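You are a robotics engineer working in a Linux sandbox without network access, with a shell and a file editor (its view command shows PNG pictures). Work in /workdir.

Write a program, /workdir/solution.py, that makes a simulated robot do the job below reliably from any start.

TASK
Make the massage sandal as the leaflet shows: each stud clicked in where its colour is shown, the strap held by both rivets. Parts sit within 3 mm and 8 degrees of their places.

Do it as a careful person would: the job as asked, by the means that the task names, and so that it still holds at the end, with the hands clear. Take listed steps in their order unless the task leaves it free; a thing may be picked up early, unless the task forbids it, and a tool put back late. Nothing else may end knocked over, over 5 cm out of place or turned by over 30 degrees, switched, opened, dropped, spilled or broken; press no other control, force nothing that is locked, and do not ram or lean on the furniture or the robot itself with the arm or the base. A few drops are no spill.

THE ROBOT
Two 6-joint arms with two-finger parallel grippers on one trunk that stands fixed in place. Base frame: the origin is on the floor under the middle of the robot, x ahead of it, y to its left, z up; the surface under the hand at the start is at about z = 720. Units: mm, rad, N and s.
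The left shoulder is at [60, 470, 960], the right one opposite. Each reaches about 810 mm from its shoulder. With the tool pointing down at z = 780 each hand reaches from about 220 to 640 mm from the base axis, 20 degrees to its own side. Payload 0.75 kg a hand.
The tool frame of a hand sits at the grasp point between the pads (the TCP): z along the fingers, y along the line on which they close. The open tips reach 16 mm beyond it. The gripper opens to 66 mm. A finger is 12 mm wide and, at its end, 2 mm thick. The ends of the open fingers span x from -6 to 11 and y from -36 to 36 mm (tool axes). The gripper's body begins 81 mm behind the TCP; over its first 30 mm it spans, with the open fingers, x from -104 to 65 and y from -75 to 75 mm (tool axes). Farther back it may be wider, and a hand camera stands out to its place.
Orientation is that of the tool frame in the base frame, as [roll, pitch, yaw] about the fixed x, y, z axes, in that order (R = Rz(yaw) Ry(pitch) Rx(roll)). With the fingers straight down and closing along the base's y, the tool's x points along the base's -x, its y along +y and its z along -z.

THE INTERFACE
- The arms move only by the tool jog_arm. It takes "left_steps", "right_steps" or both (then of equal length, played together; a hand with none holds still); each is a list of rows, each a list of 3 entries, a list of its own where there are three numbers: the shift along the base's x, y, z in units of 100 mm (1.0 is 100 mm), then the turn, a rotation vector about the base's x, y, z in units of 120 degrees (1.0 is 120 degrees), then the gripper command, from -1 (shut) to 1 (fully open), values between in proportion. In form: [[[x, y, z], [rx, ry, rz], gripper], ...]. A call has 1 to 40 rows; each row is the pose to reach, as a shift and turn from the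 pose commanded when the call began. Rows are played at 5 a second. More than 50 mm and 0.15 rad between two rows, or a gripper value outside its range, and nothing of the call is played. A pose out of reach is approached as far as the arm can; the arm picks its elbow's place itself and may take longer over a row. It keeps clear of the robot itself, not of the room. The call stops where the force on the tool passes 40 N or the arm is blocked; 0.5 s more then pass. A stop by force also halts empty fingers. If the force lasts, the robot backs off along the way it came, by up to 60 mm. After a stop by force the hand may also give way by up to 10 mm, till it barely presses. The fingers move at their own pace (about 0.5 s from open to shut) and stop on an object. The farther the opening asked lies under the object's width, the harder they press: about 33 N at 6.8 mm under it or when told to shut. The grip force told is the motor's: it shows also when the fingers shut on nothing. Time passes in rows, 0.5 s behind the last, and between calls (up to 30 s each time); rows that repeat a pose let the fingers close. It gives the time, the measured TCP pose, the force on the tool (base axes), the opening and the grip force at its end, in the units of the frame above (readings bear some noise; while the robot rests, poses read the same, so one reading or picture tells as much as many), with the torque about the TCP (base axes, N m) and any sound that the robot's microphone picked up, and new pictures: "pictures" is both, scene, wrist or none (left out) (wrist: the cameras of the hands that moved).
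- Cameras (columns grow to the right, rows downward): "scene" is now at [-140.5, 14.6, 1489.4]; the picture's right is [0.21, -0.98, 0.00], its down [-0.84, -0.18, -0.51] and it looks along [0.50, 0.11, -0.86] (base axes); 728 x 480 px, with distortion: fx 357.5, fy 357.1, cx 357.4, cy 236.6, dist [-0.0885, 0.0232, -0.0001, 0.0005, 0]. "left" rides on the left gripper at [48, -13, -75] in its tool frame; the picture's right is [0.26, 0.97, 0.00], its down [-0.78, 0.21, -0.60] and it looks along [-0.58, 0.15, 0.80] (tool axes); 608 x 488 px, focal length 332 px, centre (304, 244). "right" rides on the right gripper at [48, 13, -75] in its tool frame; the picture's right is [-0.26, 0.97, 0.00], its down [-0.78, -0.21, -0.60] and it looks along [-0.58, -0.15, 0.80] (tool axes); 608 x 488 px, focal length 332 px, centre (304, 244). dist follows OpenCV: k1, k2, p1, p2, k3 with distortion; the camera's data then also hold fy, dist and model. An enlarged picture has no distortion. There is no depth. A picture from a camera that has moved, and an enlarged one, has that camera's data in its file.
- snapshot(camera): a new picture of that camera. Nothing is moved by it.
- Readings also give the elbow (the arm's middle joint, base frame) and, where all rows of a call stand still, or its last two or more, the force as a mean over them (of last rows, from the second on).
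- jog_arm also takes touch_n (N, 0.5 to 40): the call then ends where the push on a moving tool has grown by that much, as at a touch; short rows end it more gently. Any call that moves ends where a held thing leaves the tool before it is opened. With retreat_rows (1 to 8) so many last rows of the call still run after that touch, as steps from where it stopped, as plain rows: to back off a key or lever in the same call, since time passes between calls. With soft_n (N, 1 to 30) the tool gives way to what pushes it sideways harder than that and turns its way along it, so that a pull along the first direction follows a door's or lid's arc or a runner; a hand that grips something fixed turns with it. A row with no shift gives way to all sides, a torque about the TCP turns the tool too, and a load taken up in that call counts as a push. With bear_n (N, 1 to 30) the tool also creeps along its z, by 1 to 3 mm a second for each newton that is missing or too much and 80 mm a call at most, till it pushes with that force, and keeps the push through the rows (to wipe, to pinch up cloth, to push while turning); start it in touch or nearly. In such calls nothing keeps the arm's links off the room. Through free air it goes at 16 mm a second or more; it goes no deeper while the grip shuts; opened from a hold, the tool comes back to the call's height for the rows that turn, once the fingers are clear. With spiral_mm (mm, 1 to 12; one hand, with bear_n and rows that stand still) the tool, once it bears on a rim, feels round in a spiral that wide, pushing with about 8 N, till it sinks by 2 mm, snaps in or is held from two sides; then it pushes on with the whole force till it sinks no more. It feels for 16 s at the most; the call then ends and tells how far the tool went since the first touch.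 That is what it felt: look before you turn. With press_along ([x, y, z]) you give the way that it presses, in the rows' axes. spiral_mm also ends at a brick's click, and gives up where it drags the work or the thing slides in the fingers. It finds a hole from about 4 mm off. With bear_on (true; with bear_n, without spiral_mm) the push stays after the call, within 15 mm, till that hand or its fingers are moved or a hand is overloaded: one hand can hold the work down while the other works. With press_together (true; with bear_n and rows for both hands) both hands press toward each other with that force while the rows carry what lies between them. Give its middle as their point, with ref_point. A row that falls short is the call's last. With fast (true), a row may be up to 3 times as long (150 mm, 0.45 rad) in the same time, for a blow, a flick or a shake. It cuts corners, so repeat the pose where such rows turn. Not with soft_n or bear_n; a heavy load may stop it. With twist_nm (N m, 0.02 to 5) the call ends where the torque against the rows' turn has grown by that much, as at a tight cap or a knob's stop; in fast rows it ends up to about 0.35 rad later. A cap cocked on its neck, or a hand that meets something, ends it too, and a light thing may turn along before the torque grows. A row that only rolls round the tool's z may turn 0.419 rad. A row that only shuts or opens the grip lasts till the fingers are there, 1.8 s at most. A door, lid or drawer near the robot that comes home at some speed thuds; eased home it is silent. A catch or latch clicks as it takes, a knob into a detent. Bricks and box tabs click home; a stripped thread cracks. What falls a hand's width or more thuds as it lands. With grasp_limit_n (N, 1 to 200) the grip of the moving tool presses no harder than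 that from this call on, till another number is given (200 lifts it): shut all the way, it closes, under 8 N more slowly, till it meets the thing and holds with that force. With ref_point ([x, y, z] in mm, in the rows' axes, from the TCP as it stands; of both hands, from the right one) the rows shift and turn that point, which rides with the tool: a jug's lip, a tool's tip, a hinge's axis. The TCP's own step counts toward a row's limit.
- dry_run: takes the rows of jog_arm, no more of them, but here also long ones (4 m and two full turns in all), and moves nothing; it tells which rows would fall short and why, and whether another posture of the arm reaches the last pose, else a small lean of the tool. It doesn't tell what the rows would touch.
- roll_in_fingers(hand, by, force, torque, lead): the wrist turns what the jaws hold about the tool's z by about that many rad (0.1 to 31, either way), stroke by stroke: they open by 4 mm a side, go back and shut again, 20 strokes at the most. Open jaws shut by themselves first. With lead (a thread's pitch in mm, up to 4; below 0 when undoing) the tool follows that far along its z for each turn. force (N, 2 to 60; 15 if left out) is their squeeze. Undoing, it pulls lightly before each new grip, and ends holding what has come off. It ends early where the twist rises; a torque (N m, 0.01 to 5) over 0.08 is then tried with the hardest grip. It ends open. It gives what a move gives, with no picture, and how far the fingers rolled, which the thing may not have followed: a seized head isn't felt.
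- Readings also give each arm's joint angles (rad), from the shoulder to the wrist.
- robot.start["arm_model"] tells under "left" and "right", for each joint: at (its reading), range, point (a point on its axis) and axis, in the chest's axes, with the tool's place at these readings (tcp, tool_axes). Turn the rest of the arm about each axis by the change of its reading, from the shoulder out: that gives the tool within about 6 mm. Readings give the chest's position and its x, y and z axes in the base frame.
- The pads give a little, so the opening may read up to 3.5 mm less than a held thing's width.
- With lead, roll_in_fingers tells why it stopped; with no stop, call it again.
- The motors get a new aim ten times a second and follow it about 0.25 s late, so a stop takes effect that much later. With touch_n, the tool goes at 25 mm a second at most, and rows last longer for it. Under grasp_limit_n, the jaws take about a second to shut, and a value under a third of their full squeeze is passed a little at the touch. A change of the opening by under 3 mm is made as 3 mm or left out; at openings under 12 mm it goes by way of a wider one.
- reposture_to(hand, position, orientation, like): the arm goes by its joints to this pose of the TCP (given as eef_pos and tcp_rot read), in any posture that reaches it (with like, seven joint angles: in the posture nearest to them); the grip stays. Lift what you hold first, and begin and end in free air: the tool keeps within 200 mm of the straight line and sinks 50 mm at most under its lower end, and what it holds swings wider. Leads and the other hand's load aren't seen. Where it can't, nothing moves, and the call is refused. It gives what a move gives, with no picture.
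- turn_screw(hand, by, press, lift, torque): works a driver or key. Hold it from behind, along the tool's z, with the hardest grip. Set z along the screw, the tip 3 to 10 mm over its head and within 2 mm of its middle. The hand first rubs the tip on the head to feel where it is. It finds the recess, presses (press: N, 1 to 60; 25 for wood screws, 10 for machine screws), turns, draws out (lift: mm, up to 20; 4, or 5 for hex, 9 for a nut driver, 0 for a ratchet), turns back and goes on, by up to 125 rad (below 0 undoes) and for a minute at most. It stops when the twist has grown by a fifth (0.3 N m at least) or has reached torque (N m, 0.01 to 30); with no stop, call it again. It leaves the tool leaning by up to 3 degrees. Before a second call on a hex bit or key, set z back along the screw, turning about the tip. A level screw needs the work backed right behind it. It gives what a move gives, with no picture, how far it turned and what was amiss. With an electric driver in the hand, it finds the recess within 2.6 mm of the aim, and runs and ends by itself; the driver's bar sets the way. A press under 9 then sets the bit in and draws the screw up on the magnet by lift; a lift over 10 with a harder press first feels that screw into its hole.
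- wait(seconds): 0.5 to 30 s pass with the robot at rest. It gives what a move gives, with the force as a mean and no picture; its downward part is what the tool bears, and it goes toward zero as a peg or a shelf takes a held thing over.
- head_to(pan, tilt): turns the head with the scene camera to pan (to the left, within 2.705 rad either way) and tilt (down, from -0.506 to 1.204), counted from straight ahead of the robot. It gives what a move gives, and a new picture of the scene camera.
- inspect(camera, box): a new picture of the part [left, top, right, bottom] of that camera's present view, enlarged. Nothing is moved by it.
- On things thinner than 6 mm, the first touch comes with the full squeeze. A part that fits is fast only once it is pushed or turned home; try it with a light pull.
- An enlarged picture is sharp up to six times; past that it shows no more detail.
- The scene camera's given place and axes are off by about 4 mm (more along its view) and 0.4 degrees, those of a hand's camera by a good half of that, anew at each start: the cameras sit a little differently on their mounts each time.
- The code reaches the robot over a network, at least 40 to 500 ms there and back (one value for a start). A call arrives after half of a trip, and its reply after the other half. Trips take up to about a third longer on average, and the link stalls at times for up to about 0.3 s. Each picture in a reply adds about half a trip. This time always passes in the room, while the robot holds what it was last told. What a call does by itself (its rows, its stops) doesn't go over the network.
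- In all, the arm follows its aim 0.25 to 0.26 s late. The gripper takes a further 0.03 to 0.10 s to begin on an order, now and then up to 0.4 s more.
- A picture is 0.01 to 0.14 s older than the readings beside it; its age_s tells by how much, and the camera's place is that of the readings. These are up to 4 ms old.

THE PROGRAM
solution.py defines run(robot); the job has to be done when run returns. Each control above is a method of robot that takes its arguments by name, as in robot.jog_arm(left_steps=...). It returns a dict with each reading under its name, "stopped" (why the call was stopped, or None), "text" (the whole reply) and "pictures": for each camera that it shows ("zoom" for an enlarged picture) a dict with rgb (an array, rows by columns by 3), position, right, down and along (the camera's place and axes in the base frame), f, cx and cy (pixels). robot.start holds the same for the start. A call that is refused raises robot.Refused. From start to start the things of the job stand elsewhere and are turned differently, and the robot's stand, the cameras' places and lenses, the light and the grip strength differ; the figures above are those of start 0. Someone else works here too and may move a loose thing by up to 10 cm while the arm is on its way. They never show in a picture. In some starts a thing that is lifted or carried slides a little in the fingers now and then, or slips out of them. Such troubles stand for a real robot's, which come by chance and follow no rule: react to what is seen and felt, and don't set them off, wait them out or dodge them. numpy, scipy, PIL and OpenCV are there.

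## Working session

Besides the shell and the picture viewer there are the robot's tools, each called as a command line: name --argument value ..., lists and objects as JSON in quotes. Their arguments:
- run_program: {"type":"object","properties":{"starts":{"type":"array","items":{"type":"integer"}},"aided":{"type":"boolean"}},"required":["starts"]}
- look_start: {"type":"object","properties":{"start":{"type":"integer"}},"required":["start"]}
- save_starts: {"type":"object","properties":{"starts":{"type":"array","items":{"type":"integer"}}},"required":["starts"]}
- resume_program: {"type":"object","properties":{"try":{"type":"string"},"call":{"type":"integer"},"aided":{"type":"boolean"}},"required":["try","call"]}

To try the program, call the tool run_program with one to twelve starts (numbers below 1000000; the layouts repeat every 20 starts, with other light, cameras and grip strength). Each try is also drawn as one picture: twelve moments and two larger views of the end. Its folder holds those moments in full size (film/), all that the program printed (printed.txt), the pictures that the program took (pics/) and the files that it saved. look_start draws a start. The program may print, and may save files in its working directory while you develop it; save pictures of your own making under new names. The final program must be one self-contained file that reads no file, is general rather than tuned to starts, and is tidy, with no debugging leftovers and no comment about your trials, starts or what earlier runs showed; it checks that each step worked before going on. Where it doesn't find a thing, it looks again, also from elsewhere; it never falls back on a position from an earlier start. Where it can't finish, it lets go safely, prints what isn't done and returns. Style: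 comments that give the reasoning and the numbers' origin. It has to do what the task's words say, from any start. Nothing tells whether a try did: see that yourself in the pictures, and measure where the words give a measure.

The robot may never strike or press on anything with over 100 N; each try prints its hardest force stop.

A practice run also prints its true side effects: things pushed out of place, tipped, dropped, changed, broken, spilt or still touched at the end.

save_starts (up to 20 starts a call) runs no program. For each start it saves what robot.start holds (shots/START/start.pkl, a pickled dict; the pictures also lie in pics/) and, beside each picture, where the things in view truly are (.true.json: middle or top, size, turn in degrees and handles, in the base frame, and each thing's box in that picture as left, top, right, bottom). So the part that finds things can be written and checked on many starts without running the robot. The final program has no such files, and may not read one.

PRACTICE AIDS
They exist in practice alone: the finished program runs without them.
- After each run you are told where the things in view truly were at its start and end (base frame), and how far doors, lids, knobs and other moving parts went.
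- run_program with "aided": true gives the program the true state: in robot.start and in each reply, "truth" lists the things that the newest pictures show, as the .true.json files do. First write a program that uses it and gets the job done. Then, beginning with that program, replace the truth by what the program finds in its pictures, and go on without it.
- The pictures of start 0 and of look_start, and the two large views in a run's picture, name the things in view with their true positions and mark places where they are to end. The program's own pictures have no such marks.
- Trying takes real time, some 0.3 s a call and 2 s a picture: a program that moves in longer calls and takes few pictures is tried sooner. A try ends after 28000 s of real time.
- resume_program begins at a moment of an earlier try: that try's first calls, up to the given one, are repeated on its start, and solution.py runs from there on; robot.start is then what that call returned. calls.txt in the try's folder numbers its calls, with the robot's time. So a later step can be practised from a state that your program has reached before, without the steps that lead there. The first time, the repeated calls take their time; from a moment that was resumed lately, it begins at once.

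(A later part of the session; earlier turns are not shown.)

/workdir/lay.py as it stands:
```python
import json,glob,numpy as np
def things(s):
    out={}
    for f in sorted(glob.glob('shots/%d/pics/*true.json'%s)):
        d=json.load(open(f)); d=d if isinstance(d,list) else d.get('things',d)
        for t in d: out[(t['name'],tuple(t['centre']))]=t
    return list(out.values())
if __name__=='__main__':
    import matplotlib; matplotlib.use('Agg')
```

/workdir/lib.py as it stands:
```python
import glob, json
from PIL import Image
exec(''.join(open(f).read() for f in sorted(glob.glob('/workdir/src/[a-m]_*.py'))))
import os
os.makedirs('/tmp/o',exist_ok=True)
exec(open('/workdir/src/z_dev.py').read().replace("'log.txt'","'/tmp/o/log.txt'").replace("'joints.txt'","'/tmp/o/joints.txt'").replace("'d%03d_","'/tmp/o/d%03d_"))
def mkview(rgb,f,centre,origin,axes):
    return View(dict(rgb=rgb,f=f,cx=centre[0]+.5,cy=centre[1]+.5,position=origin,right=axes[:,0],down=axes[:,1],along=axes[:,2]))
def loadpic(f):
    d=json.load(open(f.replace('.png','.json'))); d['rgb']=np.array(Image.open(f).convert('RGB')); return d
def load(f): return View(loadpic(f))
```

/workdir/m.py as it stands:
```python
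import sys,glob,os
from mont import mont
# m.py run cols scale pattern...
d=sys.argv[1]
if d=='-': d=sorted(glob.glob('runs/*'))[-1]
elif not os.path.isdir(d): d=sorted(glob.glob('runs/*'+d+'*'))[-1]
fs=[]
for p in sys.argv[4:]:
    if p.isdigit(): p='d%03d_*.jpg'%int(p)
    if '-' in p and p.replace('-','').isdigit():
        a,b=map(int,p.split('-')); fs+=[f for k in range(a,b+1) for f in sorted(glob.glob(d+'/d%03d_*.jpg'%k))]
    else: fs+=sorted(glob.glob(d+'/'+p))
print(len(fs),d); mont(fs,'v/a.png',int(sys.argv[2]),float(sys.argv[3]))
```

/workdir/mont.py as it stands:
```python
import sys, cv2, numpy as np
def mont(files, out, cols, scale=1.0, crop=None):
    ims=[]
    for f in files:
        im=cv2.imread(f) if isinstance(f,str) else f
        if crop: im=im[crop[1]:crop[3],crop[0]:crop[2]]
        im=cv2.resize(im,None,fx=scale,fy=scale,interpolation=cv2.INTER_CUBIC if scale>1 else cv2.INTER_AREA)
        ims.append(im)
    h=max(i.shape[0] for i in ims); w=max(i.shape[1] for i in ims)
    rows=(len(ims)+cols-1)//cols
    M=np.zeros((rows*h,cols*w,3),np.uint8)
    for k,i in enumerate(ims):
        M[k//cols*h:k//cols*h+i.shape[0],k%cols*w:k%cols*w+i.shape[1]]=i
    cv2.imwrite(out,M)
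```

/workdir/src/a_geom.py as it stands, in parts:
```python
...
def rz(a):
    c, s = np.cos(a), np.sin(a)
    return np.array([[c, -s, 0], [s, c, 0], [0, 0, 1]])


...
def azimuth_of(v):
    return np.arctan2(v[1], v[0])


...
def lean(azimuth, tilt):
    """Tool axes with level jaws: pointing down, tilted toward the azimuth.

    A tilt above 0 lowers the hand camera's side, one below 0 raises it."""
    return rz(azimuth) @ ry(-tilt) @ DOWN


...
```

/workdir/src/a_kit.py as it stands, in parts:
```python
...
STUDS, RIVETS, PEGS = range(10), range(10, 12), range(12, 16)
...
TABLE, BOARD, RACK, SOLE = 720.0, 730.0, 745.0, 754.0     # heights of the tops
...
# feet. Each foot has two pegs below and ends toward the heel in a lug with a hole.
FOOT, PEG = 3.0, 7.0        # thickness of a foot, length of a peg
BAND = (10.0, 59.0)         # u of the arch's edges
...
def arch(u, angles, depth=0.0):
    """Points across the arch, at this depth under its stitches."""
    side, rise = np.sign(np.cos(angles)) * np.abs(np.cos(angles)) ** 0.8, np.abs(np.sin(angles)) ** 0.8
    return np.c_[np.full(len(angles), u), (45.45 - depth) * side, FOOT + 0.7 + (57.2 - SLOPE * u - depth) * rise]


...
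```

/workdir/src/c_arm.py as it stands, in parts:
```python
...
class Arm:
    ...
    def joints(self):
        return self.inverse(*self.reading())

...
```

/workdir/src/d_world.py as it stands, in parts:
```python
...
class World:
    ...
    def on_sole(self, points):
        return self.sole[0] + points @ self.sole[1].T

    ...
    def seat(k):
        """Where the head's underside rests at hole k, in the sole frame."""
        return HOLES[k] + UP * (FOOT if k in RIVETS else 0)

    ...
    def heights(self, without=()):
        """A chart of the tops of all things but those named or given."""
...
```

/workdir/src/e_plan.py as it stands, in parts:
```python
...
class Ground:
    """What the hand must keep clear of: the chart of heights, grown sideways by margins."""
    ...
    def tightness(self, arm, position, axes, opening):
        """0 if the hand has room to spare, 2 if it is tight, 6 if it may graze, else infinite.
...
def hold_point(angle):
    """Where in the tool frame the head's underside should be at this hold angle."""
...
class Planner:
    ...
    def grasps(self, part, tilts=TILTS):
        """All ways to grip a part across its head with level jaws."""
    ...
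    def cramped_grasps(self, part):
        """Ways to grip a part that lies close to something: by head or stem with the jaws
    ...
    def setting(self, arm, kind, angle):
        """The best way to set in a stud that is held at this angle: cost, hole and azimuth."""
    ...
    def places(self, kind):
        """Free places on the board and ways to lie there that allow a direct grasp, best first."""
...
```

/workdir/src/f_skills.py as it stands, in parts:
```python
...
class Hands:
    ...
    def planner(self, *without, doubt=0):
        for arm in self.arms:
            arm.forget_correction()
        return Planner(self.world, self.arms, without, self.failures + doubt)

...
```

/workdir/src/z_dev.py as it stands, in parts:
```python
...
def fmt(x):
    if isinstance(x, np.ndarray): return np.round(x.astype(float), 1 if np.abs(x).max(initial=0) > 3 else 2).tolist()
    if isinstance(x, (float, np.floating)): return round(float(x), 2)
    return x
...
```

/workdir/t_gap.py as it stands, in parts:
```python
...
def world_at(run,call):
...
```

View /workdir/v/a.png

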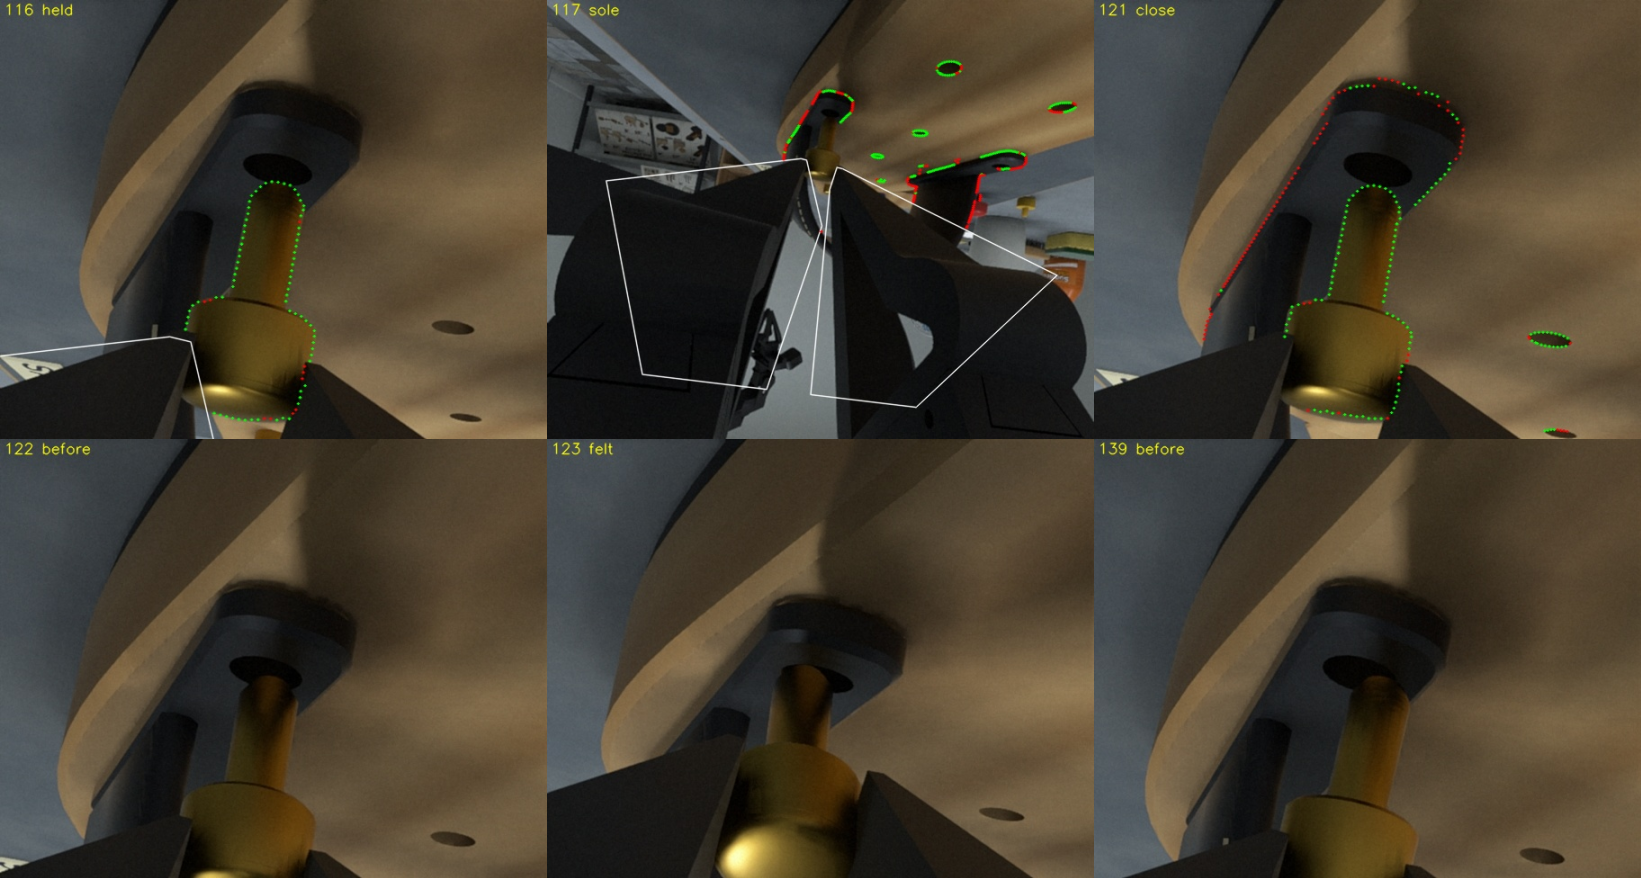

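```bash
cd /workdir && cat > t_fr6.py <<'EOF'
import json,glob,numpy as np,sys
np.set_printoptions(precision=2,suppress=True,linewidth=200)
R=[]
for f in sorted(glob.glob('runs/%s*/joints.txt'%sys.argv[1])):
    for l in open(f):
        r=json.loads(l); R.append(dict(run=f[5:16],arm=r[0],call=r[1],pace=r[2],n=r[3],q=np.array(r[4]),want=np.array(r[5])*1e3,cmd=np.array(r[6])*1e3,went=np.array(r[7])*1e3,lead=np.array(r[8])*1e3,F=np.array(r[9])))
S=[r for r in R if r['n']==1 and np.abs(r['want']).max()<70 and r['F'][2]<4.5]
print(len(R),len(S))
B=np.array([2.3,20,6.8,1.8,2.2,2.8])
for j in range(6):
    w=np.array([r['want'][j] for r in S]); g=np.array([r['went'][j] for r in S]); L=np.array([r['lead'][j] for r in S])
    e=(g-w)*np.sign(w); rev=L*np.sign(w)<-.5*B[j]; same=L*np.sign(w)>.5*B[j]
    for nm,m in (('same',same),('rev',rev),('mid',~same&~rev)):
        print(j,nm,' '.join('%s-%s: %d %+.1f±%.1f |'%(a,b,k.sum(),e[k].mean(),e[k].std()) for a,b in ((0,1.5),(1.5,4),(4,10),(10,70)) for k in [m&(abs(w)>=a)&(abs(w)<b)] if k.sum()>3))
EOF
python3 t_fr6.py 028
```

```text
571 200
0 same 0-1.5: 38 +0.3±1.0 | 1.5-4: 28 +0.7±2.2 | 4-10: 5 +0.2±2.6 | 10-70: 7 -0.3±3.8 |
0 rev 0-1.5: 39 -1.1±1.0 | 1.5-4: 24 +0.1±1.5 | 4-10: 11 -0.8±1.8 |
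0 mid 0-1.5: 32 -0.2±0.7 | 1.5-4: 11 -1.7±0.5 |
1 same 0-1.5: 27 +0.8±1.9 | 1.5-4: 22 +0.1±1.5 | 4-10: 8 +0.5±2.0 | 10-70: 47 -0.4±3.0 |
1 rev 0-1.5: 24 -1.1±1.3 | 1.5-4: 38 +1.4±3.6 | 4-10: 15 +0.8±4.2 | 10-70: 18 -0.2±7.5 |
1 mid 
2 same 0-1.5: 9 +1.7±2.3 | 1.5-4: 19 +2.6±5.2 | 4-10: 28 -0.0±3.6 | 10-70: 19 -1.6±4.4 |
2 rev 0-1.5: 19 -2.1±2.4 | 1.5-4: 36 +1.5±4.3 | 4-10: 43 +2.1±5.6 | 10-70: 25 +0.4±4.3 |
2 mid 
3 same 0-1.5: 29 +0.2±2.3 | 1.5-4: 19 +1.4±4.0 | 4-10: 18 +1.1±7.3 | 10-70: 24 +1.2±5.8 |
3 rev 0-1.5: 33 -0.8±2.8 | 1.5-4: 21 -0.0±3.5 | 4-10: 28 +1.1±6.1 | 10-70: 16 +2.6±10.8 |
3 mid 0-1.5: 8 -0.3±2.4 |
4 same 0-1.5: 10 +0.8±2.2 | 1.5-4: 26 +0.2±3.2 | 4-10: 17 +0.2±3.5 | 10-70: 46 -0.9±4.2 |
4 rev 0-1.5: 13 -3.3±3.8 | 1.5-4: 30 +1.4±3.7 | 4-10: 32 +1.9±6.9 | 10-70: 19 -1.3±4.9 |
4 mid 
5 same 0-1.5: 22 +0.6±3.1 | 1.5-4: 19 +0.4±3.5 | 4-10: 18 +2.0±4.9 | 10-70: 35 +0.7±7.5 |
5 rev 0-1.5: 14 -2.2±5.1 | 1.5-4: 29 +0.7±4.8 | 4-10: 20 +4.6±6.6 | 10-70: 29 +3.3±9.9 |
5 mid 0-1.5: 5 -1.2±1.5 | 1.5-4: 7 -0.2±2.0 |
```

```bash
cd /workdir && python3 - <<'EOF'
import json,glob
seen=set()
for f in sorted(glob.glob('shots/*/pics/*scene.true.json'))+sorted(glob.glob('shots/*/*scene.true.json')):
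    d=json.load(open(f)); T=d if isinstance(d,list) else d.get('things',d)
    for t in T:
        k=(t['name'],tuple(t.get('size',())))
        if k not in seen and ('rivet' in k[0] or 'blue' in k[0] or 'strap' in k[0] or 'sole' in k[0]): seen.add(k); print({a:b for a,b in t.items() if a!='box'})
EOF
for s in 22 23 25 27; do echo == $s; grep -E "^PICK|    held|calibrate" runs/028_start$s/log.txt | awk '{printf "%s ", ($1=="PICK")? "\n"$2" "$3":" : ($1=="held"? $2$3$4" "$5 : $0)}' | cut -c1-330; echo; done; cat t_riv.py | head -40; ls runs/028_start22 | grep -v "^d[0-9]\|^ck" ; ls runs/028_start22/pics | head -8; sed -n 1,5p runs/028_start22/calls.txt | cut -c1-300
```

```text
{'name': 'wooden sandal sole', 'centre': [501.0, 1.0, 742.0], 'size': [276.0, 108.0, 24.0], 'yaw': -9.0, 'tilt': 0, 'foot_top_z': [730.0, 754.0]}
{'name': 'black sandal strap', 'centre': [410.0, 233.0, 763.0], 'size': [75.0, 91.0, 66.0], 'yaw': -158.0, 'tilt': 0, 'foot_top_z': [730.0, 796.0]}
{'name': 'small blue massage stud', 'centre': [470.0, -110.0, 746.0], 'size': [13.0, 13.0, 20.0], 'yaw': -90.0, 'tilt': 0, 'foot_top_z': [736.0, 756.0]}
{'name': 'brass rivet', 'centre': [361.0, -122.0, 736.0], 'size': [12.0, 12.0, 22.0], 'yaw': 69.0, 'tilt': 90, 'foot_top_z': [730.0, 742.0]}
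{'name': 'pale blue toothbrush', 'centre': [765.0, 391.0, 727.0], 'size': [177.0, 12.0, 15.0], 'yaw': 95.0, 'tilt': 0, 'foot_top_z': [720.0, 735.0]}
== 22
calibrate left [4.7, 0.1, -2.7] 50 calibrate right [-1.78, -0.5, -2.66] 58 
left yellow: [5.8,0.4,19.8] 16.95 [5.7,0.5,20.6] 17.09 [5.6,0.3,20.3] 17.29 
STRAP right: 
STRAP right: 
STRAP right: 
right brass: 
right brass: 
left brass: 
left brass: [9.6,-0.2,19.6] 48.32 [9.3,0.2,19.6] 47.48 [8.5,0.5,21.4] 49.46 [9.2,0.1,20.4] 48.42 [8.7,0.5,22.0] 50.37 
left brass: [9.2,-0.0,20.1] 47.96 [9.1,0.7,19.8] 46.81 [9.0,0.5,21.5] 48.52 
right brass: 
right brass: [9.4,0.2,18.4] 50.28 
left brass: [9.5,-0.1,16.0] 49.6 [9.2,-0.1,15.8] 49.68 [9.1,-0.1,16.2] 49.49 [9.1,-0.0,15.8] 50.73 [8.3,0.3,17.6] 51.82 [9.2,-0.1,15.6] 49.75 [8.3,0.2,18.0] 51.37 

== 23
calibrate left [-1.2, 3.5, -0.0] 51 calibrate right [-0.67, -0.52, 0.54] 57 
right blue: [6.0,-0.4,19.7] 18.77 [5.6,-0.2,19.4] 19.21 [6.1,-0.5,19.5] 19.4 
STRAP right: 
right brass: 
right brass: [8.9,0.0,19.2] 47.0 [8.9,0.1,18.8] 45.97 [9.0,0.2,19.1] 45.6 [8.9,0.2,18.9] 45.68 
right brass: 
right brass: 
right brass: 

== 25
calibrate left [2.9, 2.5, -3.1] 59 calibrate right [-1.81, -2.58, 2.7] 60 
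right blue: [6.2,-0.8,19.2] 20.52 [6.2,-0.5,19.5] 20.69 [6.2,-0.5,19.3] 21.08 [6.3,-0.6,19.2] 20.94 
STRAP right: 
STRAP right: 
right brass: 
right brass: [8.3,-0.1,19.6] 48.04 [8.2,-0.6,19.4] 48.76 [8.4,-0.4,19.6] 48.09 [8.3,-0.3,19.2] 48.08 
right brass: 
right brass: [10.3,0.3,18.4] 47.91 [10.1,-0.1,18.1] 47.66 [10.0,-0.2,18.0] 47.66 [9.4,-0.3,19.4] 48.88 [9.8,-0.4,20.2] 49.06 

== 27
calibrate left [-1.0, 0.9, 3.4] 49 calibrate right [3.2, -2.0, -4.8] 59 
right blue: [5.9,0.2,20.5] 21.25 [5.8,-0.1,20.1] 21.08 [5.8,-0.1,20.2] 21.28 
STRAP right: 
right brass: 
left brass: [8.6,-0.1,18.4] 46.93 [8.6,-0.2,18.8] 46.45 [7.9,-0.1,19.9] 47.68 [8.1,0.1,20.1] 46.21 [8.0,0.2,20.2] 46.03 

from lib import *
import lib
def shape(r,wall,dome,stem,pin,ch=1.5,cr=1.0):
    head=[(0,r-.5),(-.5,r)]+[(-wall-dome*np.sin(t),r*np.cos(t)) for t in np.linspace(0,1.55,9)]
    p=[(0,pin),(stem-ch,pin),(stem,pin-cr)]
    return [np.concatenate([CIRCLE*a+UP*z for z,a in rings]) for rings in (head,p)]
from scipy.optimize import least_squares
V=[]
for n in (233,239,243):
    v=load('runs/027_start22/pics/%d_zoom.png'%n)
    t=cv2.GaussianBlur((np.log(v.rgb+12.)@np.array(TINTS['brass'])).astype(np.float32),(0,0),1.0)
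    c=max(cv2.findContours((t>0.33).astype(np.uint8),cv2.RETR_EXTERNAL,cv2.CHAIN_APPROX_NONE)[0],key=len)[::3,0].astype(float)
    V.append((v,c))
def res(x):
    S=shape(6,*x[:6]); out=[]
    for i,(v,c) in enumerate(V):
        y=x[6+5*i:11+5*i]; A=axes_along(unit(np.r_[heading(y[3])[:2],y[4]]))
        out.append((np.minimum(*[Hull(v,y[:3]+p@A.T).outside(c) for p in S])+0.5)/v.scale(y[:3]))
    return np.concatenate(out)
x0=np.r_[8,1.2,13,2.7,1.5,1,np.tile([386,-97,735,-.53,0.05],3)]
for i,(v,c) in enumerate(V): x0[6+5*i:9+5*i]=v.on_level(c.mean(0),736)
r=least_squares(res,x0,loss='soft_l1',f_scale=.1,diff_step=1e-4,x_scale=np.r_[np.ones(6),np.tile([1,1,1,.05,.05],3)]); print(r.x[:6].round(2),r.x[6:].reshape(3,5).round(2),np.std(r.fun))
print([v.origin for v,c in V])
def hue_edges(view, pixels, normals, reach, tints):
    steps = np.maximum(0.5, reach / 14)[:, None] * np.arange(-24, 25)
    lines = pixels[:, None] + normals[:, None] * steps[..., None]
    tangents = (normals[:, ::-1] * [1, -1])[:, None] * np.clip(reach / 4, 0.3, 1)[:, None, None]
    colours = sum(view.sample(lines + tangents * shift) for shift in (-3, -1, 1, 3)) / 4
    logs = np.log(colours + 12)
    jump = logs[:, :-6] - logs[:, 6:]
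    strength = np.maximum((jump * tints[:, None]).sum(2) + 0.15 * np.abs(jump.mean(2)), 0)
    best = (strength * np.exp(-0.5 * (steps[:, 3:-3] / reach[:, None]) ** 2)).argmax(1)
    rows = np.arange(len(pixels))[:, None]
    window = np.clip(best[:, None] + np.arange(-2, 9), 0, steps.shape[1] - 1)
    hue, steps = (logs[rows, window]*tints[:,None]).sum(2), steps[rows, window]
    rise = np.maximum(-np.diff(hue, axis=1), 1e-4) ** 2
    offset = ((steps[:, 1:] + steps[:, :-1]) / 2 * rise).sum(1) / rise.sum(1)
    return pixels + normals * offset[:, None], strength[rows[:, 0], best]
old=lib.nearest_edges
for edges in (old,hue_edges):
calls.txt
film
film.png
joints.txt
log.txt
pics
printed.txt
solution.py
000_left.json
000_left.png
000_right.json
000_right.png
000_scene.json
000_scene.png
002_left.json
002_left.png
1 4.5 s jog_arm
2 4.8 s snapshot
3 11.3 s jog_arm
4 11.6 s snapshot
5 13.1 s head_to
```

```bash
cd /workdir && grep -n "held\|close" runs/028_start22/log.txt | tail -16 | cut -c1-80 | tr '\n' ';'; python3 m.py 028_start22 2 1.5 180 183 && cat lib.py
```

```text
628:    held [9.2, -0.1, 15.8] 49.68 0.01 [37.0, 44.0] [32.0, 44.0] 1;631:    d170 close;635:    d171 held;636:    held [9.1, -0.1, 16.2] 49.49 0.01 [37.0, 44.0] [34.0, 44.0] 1;653:    d177 held;654:    held [9.1, -0.0, 15.8] 50.73 0.0 [37.0, 45.0] [34.0, 45.0] 1;657:    d179 close;661:    d180 held;662:    held [8.3, 0.3, 17.6] 51.82 0.01 [38.0, 45.0] [29.0, 42.0] 1;665:    d182 close;670:    d183 held;671:    held [9.2, -0.1, 15.6] 49.75 0.01 [37.0, 44.0] [33.0, 43.0] 1;674:    d185 close;678:    d186 held;679:    held [8.3, 0.2, 18.0] 51.37 -0.0 [38.0, 45.0] [32.0, 43.0] 1;682:    d188 close;2 runs/028_start22
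import glob, json
from PIL import Image
exec(''.join(open(f).read() for f in sorted(glob.glob('/workdir/src/[a-m]_*.py'))))
import os
os.makedirs('/tmp/o',exist_ok=True)
exec(open('/workdir/src/z_dev.py').read().replace("'log.txt'","'/tmp/o/log.txt'").replace("'joints.txt'","'/tmp/o/joints.txt'").replace("'d%03d_","'/tmp/o/d%03d_"))
def mkview(rgb,f,centre,origin,axes):
    return View(dict(rgb=rgb,f=f,cx=centre[0]+.5,cy=centre[1]+.5,position=origin,right=axes[:,0],down=axes[:,1],along=axes[:,2]))
def loadpic(f):
    d=json.load(open(f.replace('.png','.json'))); d['rgb']=np.array(Image.open(f).convert('RGB')); return d
def load(f): return View(loadpic(f))
```

View /workdir/v/a.png

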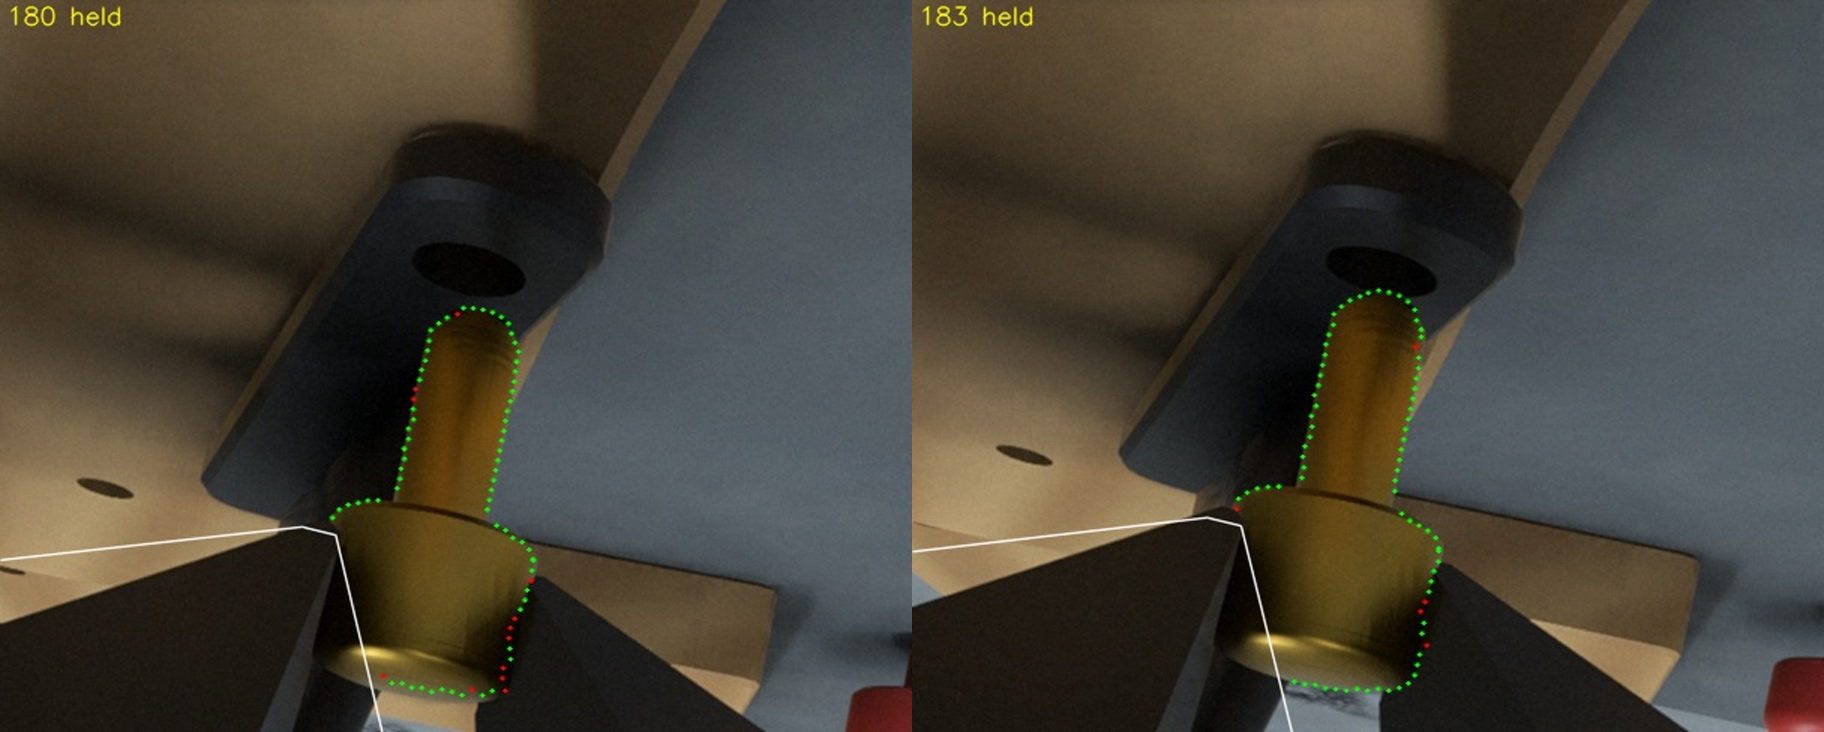

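```bash
cd /workdir && awk '/^PICK STRAP/,/FAILED/' runs/028_start22/log.txt | head -24 | cut -c1-170; echo; awk '/^PICK STRAP/,/FAILED/' runs/028_start25/log.txt | head -5 | cut -c1-170; echo; awk '/^PICK right brass \[328/,/FAILED/' runs/028_start22/log.txt | cut -c1-170;  awk '/^PICK left brass \[328/,/FAILED/' runs/028_start22/log.txt | cut -c1-170; tail -22 runs/028_start27/log.txt | cut -c1-250
```

```text
PICK STRAP right 0.08 [-0.2, 0.1, -0.98]
    arrived right [-0.13, 1.58, 0.36] [0.25, 0.26, 0.16]
    d41 strap -9
    strap -9.09 [-18.8, -0.7, 25.4] [4.4, 16.6, -172.6]
FAILED the strap is not where it was
PICK STRAP right 2.47 [-0.19, 0.3, -0.94]
    arrived right [1.35, -0.01, 1.59] [0.22, 0.25, -0.31]
    d47 strap 22
    strap 22.29 [6.5, 7.4, 4.6] [2.77, -1.33, -1.87]
      miss [0.39, 0.23, 0.25] [1.1, -0.1, 1.4]
    d48 strap 22
    strap 21.97 [-0.63, 0.56, 0.84] [-2.85, 0.12, 0.33]
      miss [0.51, -1.0, -1.16] [-4.1, -8.8, 0.5]
    d49 strap 23
    strap 23.34 [-1.12, -1.1, -0.94] [3.0, 0.2, -0.2]
  [shut] 226.9 [348.2, 98.5, 797.5] F [-1.8, -2.8, 1.8] w 50.5  
    d50 strap 25
    strap 25.27 [-0.96, 1.17, 0.26] [0.04, -0.55, 0.2]
    load [1.51, -0.48, 1.57] [2.58, -0.38, -0.01]
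    STOPPED stopped in row 13 (right hand): the held thing left the tool; the commanded pose is now the measured one
FAILED it slipped out of the right hand
PICK STRAP right 1.86 [-0.2, -0.1, -0.98]
    arrived right [-0.56, 1.39, 1.25] [0.15, -0.24, -0.41]
    d56 strap 31

PICK STRAP right 0.29 [-0.2, 0.1, -0.98]
    arrived right [-0.9, 0.56, -0.94] [-0.17, -0.16, -0.04]
    d55 strap -5
    strap -4.81 [-13.4, -26.9, 35.2] [6.5, 17.8, -172.6]
FAILED the strap is not where it was

PICK right brass [328.3, -213.6, 736.0] [-0.71, 0.7, 0.0] tool [0.35, -0.35, -0.87] angle 120.0 width 5.56 15.56
    arrived right [-0.15, -1.51, 0.63] [-0.25, 0.21, 0.26]
    d81 part
    part [-0.2, 3.8, -0.7] [-0.73, 0.68, 0.02] [64.0, 29.0] [62.0, 28.0]
      miss [0.47, -0.35, 0.34] [-0.1, 1.3, 2.5]
    d82 part
    part [-2.26, -0.47, -0.48] [-0.73, 0.69, 0.03] [63.0, 22.0] [62.0, 22.0]
    grip miss [7.8, -1.9, 12.0]
      miss [-0.62, -1.15, 0.09] [-1.2, -3.5, 2.5]
      miss [-0.51, -1.18, -1.59] [2.1, 3.7, -3.0]
      miss [0.76, 1.13, 1.39] [0.2, -0.4, 1.1]
    d83 part
    part [-0.57, -0.58, -0.12] [-0.72, 0.69, 0.03] [36.0, 18.0] [31.0, 18.0]
    grip miss [-0.06, -1.84, -0.01]
    STOPPED stopped in row 1 (right hand): the force on the tool passed its limit at 40 N (the readings are from after the stop); the commanded pose is now the measured o
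  [shut] 403.8 [318.7, -202.4, 749.0] F [0.7, 1.0, -0.2] w 0.0 stopped in row 1 (right hand): the force on the tool passed its limit at 40 N (the reading stopped in row 1
FAILED the fingers missed a brass part
PICK left brass [328.2, 87.5, 736.0] [-0.88, -0.47, -0.0] tool [-0.57, -0.3, -0.77] angle 50.0 width 12 25
    arrived left [-0.54, 0.66, -0.34] [0.17, 0.21, -0.08]
    d97 part
    part [0.7, 10.4, -6.6] [-0.89, -0.45, -0.05] [59.0, 44.0] [56.0, 44.0]
      miss [0.03, -0.35, -0.26] [-1.2, 1.2, 1.8]
    d98 part
    part [-0.85, -1.03, 1.62] [-0.89, -0.45, -0.06] [59.0, 43.0] [59.0, 43.0]
    grip miss [-6.9, -0.9, 10.4]
      miss [-0.02, -0.06, -1.03] [-4.7, 3.7, 2.7]
    d99 part
    part [-0.53, -0.52, 0.04] [-0.89, -0.45, -0.06] [59.0, 42.0] [58.0, 42.0]
    grip miss [0.11, -0.28, 1.05]
  [shut] 489.8 [345.7, 95.8, 745.4] F [-4.7, 3.8, 1.7] w 0.0  
FAILED the fingers missed a brass part
FAILED no part that is still needed can be taken
--- step at call 250 t 388.6 cpu 33.07
board 10 [406.5, -103.9, 0.0] -0.24
sole 10 10 [440.1, -147.2, 751.6] [-1.6, 0.0, -116.7] ([445.0, -143.0, 742.0], -116.0, 0)
    d98 tile
    d99 tile
    d100 tile
parts [('re', 509, -312, 744), ('re', 414, 35, 740), ('re', 513, 173, 744), ('bl', 375, 15, 736), ('bl', 417, 152, 750), ('ye', 414, -361, 750), ('ye', 460, -397, 738), ('ye', 341, 160, 738), ('ye', 510, 128, 738), ('br', 305, -328, 736)] filled {11,
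sole cost [3.9]
options [('br', inf)]
FAILED no part that is still needed can be taken
--- step at call 255 t 388.6 cpu 35.22
board 10 [405.7, -104.6, 0.0] -0.31
sole 10 10 [439.1, -147.9, 751.8] [-1.8, -0.1, -116.9] ([445.0, -143.0, 742.0], -116.0, 0)
    d101 tile
    d102 tile
    d103 tile
parts [('re', 509, -312, 744), ('re', 414, 35, 740), ('re', 513, 173, 744), ('bl', 375, 15, 736), ('bl', 417, 152, 750), ('ye', 414, -361, 750), ('ye', 460, -397, 738), ('ye', 341, 160, 738), ('ye', 510, 128, 738), ('br', 305, -328, 736)] filled {11,
sole cost [3.9]
options [('br', inf)]
FAILED no part that is still needed can be taken
END ['the red part at [-112.    2.] of the sole is not in', 'the yellow part at [-80.  20.] of the sole is not in', 'the blue part at [-80. -17.] of the sole is not in', 'the red part at [-45.  18.] of the sole is not in', 'the yellow part at [-43. -
```

```bash
cd /workdir && python3 - <<'EOF'
from mont import mont
import glob
g=lambda r,n: glob.glob('runs/028_start%d/d%03d_*'%(r,n))[0]
mont([g(22,41),g(25,55),g(22,83),g(22,98),g(22,99),g(22,47)],'v/a.png',3,0.9)
EOF
```

```text
(no output)
```

View /workdir/v/a.png

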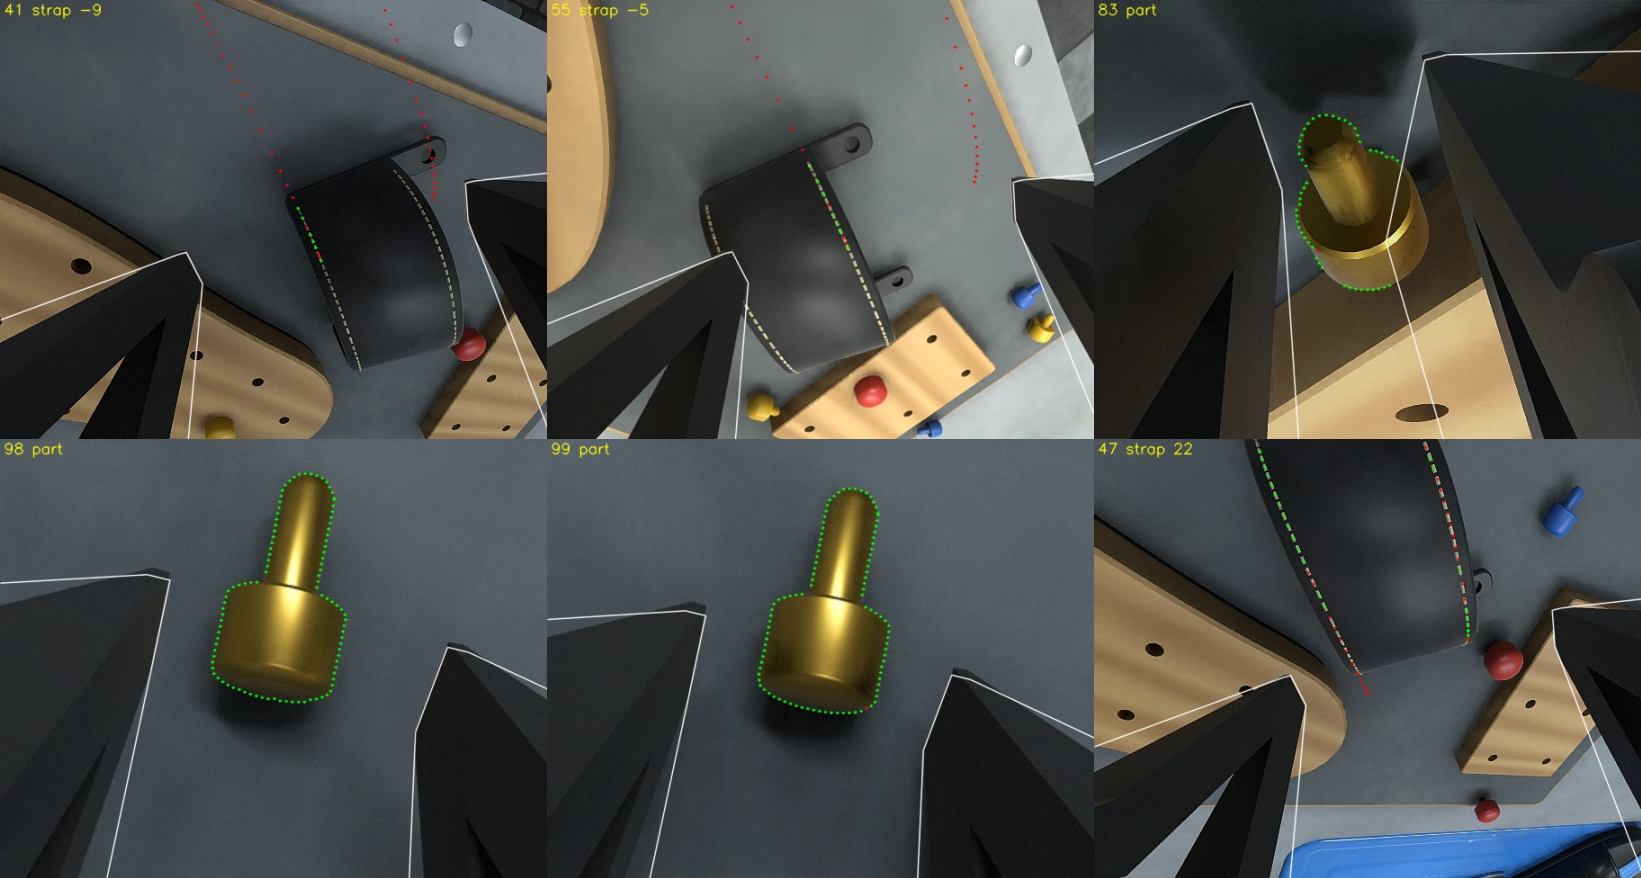

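```bash
cd /workdir && cat t_gap.py | head -20; cat t_plan.py; cat > t_x.py <<'EOF'
from t_gap import *
job=world_at('028_start27',250); w=job.world
p=[p for p in w.parts if p.kind=='brass'][0]; print(p.centre,p.axis,w.sole[0],np.degrees(azimuth_of(w.sole[1][:,0])))
pl=job.planner(p)
for a in job.arms: print(a.name,[(ang,fmt(pl.setting(a,'brass',np.radians(ang))[0])) for ang in (-40,-20,0,20,30,40,50)])
print(len(list(pl.grasps(p))),len(list(pl.cramped_grasps(p))),len(pl.places('brass')))
EOF
python3 t_x.py
```

```text
from lib import *
import sys
def world_at(run,call):
    class R:
        class Refused(Exception): pass
    r=R(); r.start=pickle.load(open('shots/0/start.pkl','rb'))
    import base64
    globals()['RESUME']=None
    import lib
    lib.RESUME=base64.b64encode(open('runs/%s/ck%d.pkl'%(run,call),'rb').read()); r.start={'arm_model':r.start['arm_model'],'chest position':r.start['chest position']}
    return lib.restored(r)
if __name__=='__main__':
    job=world_at('027_start22',215); w=job.world; arm=job.arms[0]
    g=Ground(w.heights(),0); c=np.array([380.5,-91.2,736.2]); az=np.arctan2(-.5,.86)
    print(w.sole[0],w.on_sole(SOLE_EDGE[14]))
    for t in (-35,-40,-44):
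        axes=lean(az+np.pi,np.radians(t)); pos=c+UP*5.5-axes@hold_point(np.radians(50))
        pts=hand_points(1,26)[0]; P=pos+pts@axes.T; gap=g.gap(P,0)
        print(t,[(pts[i].round().tolist(),P[i].round().tolist(),round(gap[i],1)) for i in np.argsort(gap)[:4]])
    print(arm.offsets)
# offline: the plan alone, on true layouts
import sys
from lib import *
from lay import things
import lib
class R:
    class Refused(Exception): pass
class Sim(Job):
    def __init__(s, n, seed=0):
        r=R(); r.start=pickle.load(open('shots/%d/start.pkl'%n,'rb')); super().__init__(r); s.rng=np.random.default_rng(seed); s.ev=[]
        for a in s.arms: a.lens=View(r.start['pictures'][a.name],*a.reading())
        w=s.world; T=things(n)
        g=lambda k:[t for t in T if k in t['name']]
        b=g('work board')[0]; w.board=np.r_[b['centre'][:2],0],rz(np.radians(b['yaw']+90))
        t=g('sandal sole')[0]; A=rz(np.radians(t['yaw'])); w.sole=np.r_[t['centre'][:2],SOLE]+A@[2,-2,0],A
        t=g('sandal strap')[0]; A=rz(np.radians(t['yaw'])); w.strap=np.array(t['centre'])-A@[22.2,0,26],A
        for t in g('massage stud')+g('brass rivet'):
            kind=[k for k in SHAPES if k in t['name']][0]; sh=SHAPES[kind]; tl=np.radians(t['tilt'])
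            ax=heading(np.radians(t['yaw']-90)+np.pi*s.rng.integers(2))*np.sin(tl)-UP*np.cos(tl)
            if t['tilt']<3: ax=-UP
            c=np.array(t['centre'])+ax*(sh.height-(sh.height+sh.stem)/2)
            p=Part(kind,c-ax*sh.height*.45,-UP,BOARD); p.centre,p.axis=c,ax; w.parts.append(p)
    def look(s): pass
    def pick(s,part,g):
        arm=g.arm; s.world.parts.remove(part); arm.kind=part.kind; a=hold_angle(g.axes,part.axis); arm.load=g.point,g.axes.T@axes_along(part.axis); arm.width=g.width-1.5
        tag='' if g.opening-g.width>12 else '[%s r%d p%d]'%('stem' if g.width<6 else 'end' if abs(arm.load[1][1,2])>.9 else 'head',np.degrees(np.arcsin(g.axes[2,1])),g.opening-g.width)
        s.ev.append('%s%s%+d%s'%(arm.name[0].upper(),part.kind[:2],round(np.degrees(a)),tag))
    def lay(s,arm,position,axes):
        ax=unit(axes@arm.load[1][:,2]*(1,1,0)); c=position+axes@arm.load[0]
        s.world.parts.append(Part(arm.kind,c-ax*SHAPES[arm.kind].height*.45,-UP,BOARD).rest(ax,BOARD)); arm.kind=None; s.ev[-1]+='>lay'
    def set_in(s,arm,k,az):
        a=hold_angle(np.eye(3),arm.load[1][:,2]); c=s.planner().ground.cost(arm,s.world.on_sole(s.world.seat(k))-lean(az,a)@hold_point(a),lean(az,a),2*SHAPES[arm.kind].radius+7)
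        arm.kind=None; s.world.filled.add(k); s.world.clicked.add(k); s.ev[-1]+='>%d(%.0f)'%(k,c)
    def tow(s,k,grasp,pulls):
        w=s.world; lever=complex(*HOLES[k,:2]); pin=complex(*w.on_sole(HOLES[k])[:2]); yaw=azimuth_of(w.sole[1][:,0])
        for step in np.repeat(np.array(pulls)/10,10): yaw+=(np.conj(lever*np.exp(1j*yaw))*step).imag/(75**2+abs(lever)**2); pin+=step
        c=pin-lever*np.exp(1j*yaw); w.sole=np.array([c.real,c.imag,SOLE]),rz(yaw); s.ev.append('TOW(%d,%d,%d|%.0f)'%(c.real,c.imag,np.degrees(yaw),sole_cost(w,s.arms,np.array([c]),np.array([yaw]))[0]))
    def pick_strap(s,arm,load): arm.kind='strap'; arm.load=load; s.ev.append(arm.name[0].upper()+'strap')
    def put_strap(s,arm,pose): arm.kind=None; s.world.strap=pose; s.ev[-1]+='>aside'
    def seat_strap(s,arm): arm.kind=None; s.world.strap=s.world.sole; s.world.strap_seated=True; s.ev[-1]+='>sole'
def go(n,seed=0):
    t=time.time(); s=Sim(n,seed); np_=len(s.world.parts); end='LIMIT'
    for _ in range(32):
        try:
            s.step()
            if s.is_done(): end='OK'; break
        except Failed as e: end='FAIL %s %s'%(e,[(p.kind,np.round(p.centre).tolist(),np.round(p.axis,1).tolist()) for p in s.world.parts]); break
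    print(n,np_,' '.join(s.ev),end,'%.0fs'%(time.time()-t),flush=True); return s
if __name__=='__main__':
    for n in sys.argv[2:]: go(int(n),int(sys.argv[1]))
[ 308.66668125 -326.04306111  736.        ] [0.78809494 0.6155537  0.        ] [ 438.27341738 -146.69369174  754.        ] -116.72008385666642
left [(-40, inf), (-20, inf), (0, inf), (20, inf), (30, inf), (40, inf), (50, inf)]
right [(-40, inf), (-20, inf), (0, inf), (20, inf), (30, inf), (40, inf), (50, inf)]
3 132 0
```

```bash
cd /workdir && sed -i 's/^FOOT, PEG = 3.0, 7.0 /FOOT, PEG = 4.0, 7.0 /; s/FOOT + 0.7 + (57.2/3.7 + (57.2/' src/a_kit.py && cat > t_x.py <<'EOF'
from t_gap import *
job=world_at('028_start27',250); w=job.world
w.parts=[]; w.filled=set(STUDS); w.sole=np.array([410,-100,SOLE]),rz(np.pi/2); w.strap=w.sole
g=Ground(w.heights(),0)
for k in RIVETS:
  for arm in job.arms:
    for ang in (-40,-20,0,20,35,50):
        a=np.radians(ang); seat=w.on_sole(w.seat(k))
        print(k,arm.name[0],'%3d'%ang,''.join({0:'.',2:'2',6:'6',np.inf:'#'}[g.tightness(arm,seat-lean(az+np.pi/2,a)@hold_point(a),lean(az+np.pi/2,a),19)] for az in np.radians(np.arange(-180,180,7.5))))
print('       -180        -90         0           90')
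EOF
python3 t_x.py
```

```text
10 l -40 ....22##################################66222...
10 l -20 .26#######################################62222.
10 l   0 ################################################
10 l  20 ##################62222..2######################
10 l  35 #################6222......22###################
10 l  50 ###############6622222622222.22#################
10 r -40 ....22##################################66222...
10 r -20 .26#######################################62222.
10 r   0 ################################################
10 r  20 ##################62222..2######################
10 r  35 #################6222......22###################
10 r  50 ###############6622222622222.22#################
11 l -40 ....22266##################################22...
11 l -20 ..22226#######################################62
11 l   0 ################################################
11 l  20 #######################2..22226#################
11 l  35 ####################22......2226################
11 l  50 ##################222...2222222266##############
11 r -40 ....22266##################################22...
11 r -20 ..22226#######################################62
11 r   0 ################################################
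11 r  20 #######################2..22226#################
11 r  35 ####################22......2226################
11 r  50 ##################222...2222222266##############
       -180        -90         0           90
```

```bash
cd /workdir && for s in 27 25; do awk '/^USE brass/,/^SET/' runs/028_start$s/log.txt | grep -E "^  \[|    tip|^SET|HEARD" | cut -c1-110; done; awk '/^USE brass/,/^SET/' runs/028_start23/log.txt | grep -E "^  \[|^SET|HEARD" | cut -c1-110
```

```text
    tip [-0.5, 1.0, 13.2] [0.01, -0.02, -1.0]
    tip [0.0, -2.4, 3.3] [0.0, 0.02, -1.0]
    tip [-0.2, -0.9, 3.2] [0.0, -0.02, -1.0]
    tip [0.21, 2.42, 1.09] [-0.0, 0.0, -1.0]
  [stroke 2.5 [ 1.2 -1. ]] 322.4 [406.0, -115.7, 787.4] F [-4.5, 5.3, 2.1] w 10.9  
  [bear 4.2] 324.2 [405.5, -118.4, 785.6] F [-2.7, 3.7, 4.8] w 10.9  
  [seated 8.1] 327.0 [405.0, -119.2, 781.6] F [-2.9, 2.7, 6.0] w 10.9  
  [press 7] 329.8 [405.3, -120.6, 778.5] F [-1.9, 1.5, 15.3] w 10.9  
  [press 14] 332.6 [405.7, -121.2, 775.3] F [-3.7, 8.0, 26.0] w 10.9  
  [let off] 334.8 [405.8, -120.8, 775.6] F [1.1, -3.0, 7.2] w 10.9  
SET brass 11 False 14.14 ([410.0, -123.0, 760.0], 109.0, 16)
    tip [0.1, -0.1, 15.0] [-0.01, -0.02, -1.0]
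    tip [-2.11, -1.37, 1.41] [-0.0, 0.01, -1.0]
    tip [0.7, 0.3, 3.5] [0.01, 0.0, -1.0]
  [stroke 2.9 [-0.8 -0.2]] 369.4 [450.8, -214.8, 786.1] F [-1.9, 0.0, 5.6] w 10.7  
  [bear 2.9] 371.2 [450.7, -214.8, 786.1] F [-0.8, 0.5, 4.5] w 10.7  
  [felt 14.0 [-2.7 -2. ]] 388.9 [449.1, -216.6, 775.0] F [-0.6, -2.0, 5.0] w 10.8 stopped in row 5 (right hand
  [seated 14.0] 390.4 [449.2, -216.6, 775.0] F [-1.0, -2.8, 4.7] w 10.8  
  [press 7] 392.3 [449.3, -216.7, 774.9] F [-0.3, -1.6, 9.3] w 10.8  
  [press 14] 394.1 [449.5, -216.6, 774.5] F [-2.6, -3.2, 20.5] w 10.8  
    HEARD ['heard: snap']
  [press 20] 395.7 [449.5, -217.0, 773.9] F [-5.5, -3.9, 29.4] w 10.8  heard: snap
    HEARD ['heard: pop']
  [let off] 397.5 [449.7, -216.6, 774.4] F [-1.9, -4.1, 6.2] w 10.8  heard: pop
SET brass 11 True 14.55 ([443.0, -205.0, 757.0], -104.0, 2)
    tip [-0.4, -0.5, 12.7] [-0.0, -0.01, -1.0]
    tip [1.2, 1.7, 7.6] [0.0, 0.01, -1.0]
    tip [1.6, 2.2, 3.8] [-0.03, -0.01, -1.0]
    tip [-0.5, 0.12, 2.38] [-0.0, 0.01, -1.0]
  [stroke 4.2 [0.7 0.4]] 499.6 [395.6, -144.3, 786.6] F [-4.2, -2.4, 3.5] w 10.8  
  [seated 11.1] 502.5 [396.2, -143.6, 779.7] F [-4.1, -3.8, 7.2] w 10.8  
    HEARD ['heard: snap']
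  [press 7] 504.3 [396.4, -143.5, 778.1] F [-8.9, -10.0, 19.1] w 10.8  heard: snap
  [let off] 505.5 [396.3, -143.4, 778.2] F [-4.2, -4.1, 6.8] w 10.8  
SET brass 10 True 12.57 ([399.0, -142.0, 756.0], -179.0, 1)
  [stroke -1.6 [2.1 1.7]] 347.8 [423.9, -210.2, 791.3] F [-5.4, -4.6, 7.3] w 10.8  
  [stroke -1.1 [3.8 0.8]] 349.5 [425.0, -211.0, 790.7] F [-0.7, 4.5, 17.1] w 10.8  
  [bear -1.2] 351.4 [424.4, -211.6, 790.8] F [4.9, 5.3, 6.0] w 10.8  
  [felt 7.6 [-4.7  2.3]] 369.3 [417.2, -209.0, 782.0] F [8.3, 9.0, 7.7] w 10.8  
  [seated 7.6] 372.4 [417.2, -209.1, 782.0] F [5.7, 4.5, 7.8] w 10.8  
  [press 7] 374.3 [417.2, -209.1, 781.8] F [3.9, 5.1, 14.3] w 10.8  
  [press 14] 376.2 [417.2, -209.1, 781.5] F [2.5, 0.9, 21.7] w 10.8  
  [press 18] 377.7 [417.1, -209.1, 780.4] F [2.7, 0.4, 22.7] w 10.8  
  [press 22] 379.0 [416.8, -209.0, 775.7] F [2.3, -1.1, 24.9] w 10.8  
  [let off] 380.9 [415.5, -209.8, 776.5] F [4.6, 2.5, -0.1] w 10.8  
SET brass 11 False 13.16 ([414.0, -206.0, 764.0], 134.0, 27)
```

```bash
cd /workdir && cat runs/02[3-8]*/log.txt | grep HEARD | sort | uniq -c; grep -n -A12 "HEARD.*pop" runs/028_start25/log.txt | cut -c1-140; grep -n HEARD runs/028_start25/log.txt
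```

```text
      1     HEARD ['heard: pop']
     36     HEARD ['heard: snap']
      3     HEARD ['heard: thud']
383:    HEARD ['heard: pop']
384-  [let off] 397.5 [449.7, -216.6, 774.4] F [-1.9, -4.1, 6.2] w 10.8  heard: pop
385-SET brass 11 True 14.55 ([443.0, -205.0, 757.0], -104.0, 2)
386-    HEARD ['heard: snap']
387---- step at call 255 t 400.6 cpu 28.79
388-board 11 [465.0, -111.5, 0.0] -0.32
389-sole 9 11 [430.6, -171.3, 754.0] [-0.2, -0.2, 35.0] ([422.0, -169.0, 742.0], 35.0, 0)
390-    d105 tile
391-    d106 tile
392-    d107 tile
393-parts [('re', 551, 191, 744), ('re', 592, -322, 740), ('re', 475, 98, 750), ('bl', 364, 129, 736), ('bl', 480, 196, 736), ('ye', 367, 16
394-sole cost [3.5]
395-options [('br', 2.7)]
120:    HEARD ['heard: snap']
381:    HEARD ['heard: snap']
383:    HEARD ['heard: pop']
386:    HEARD ['heard: snap']
495:    HEARD ['heard: snap']
```

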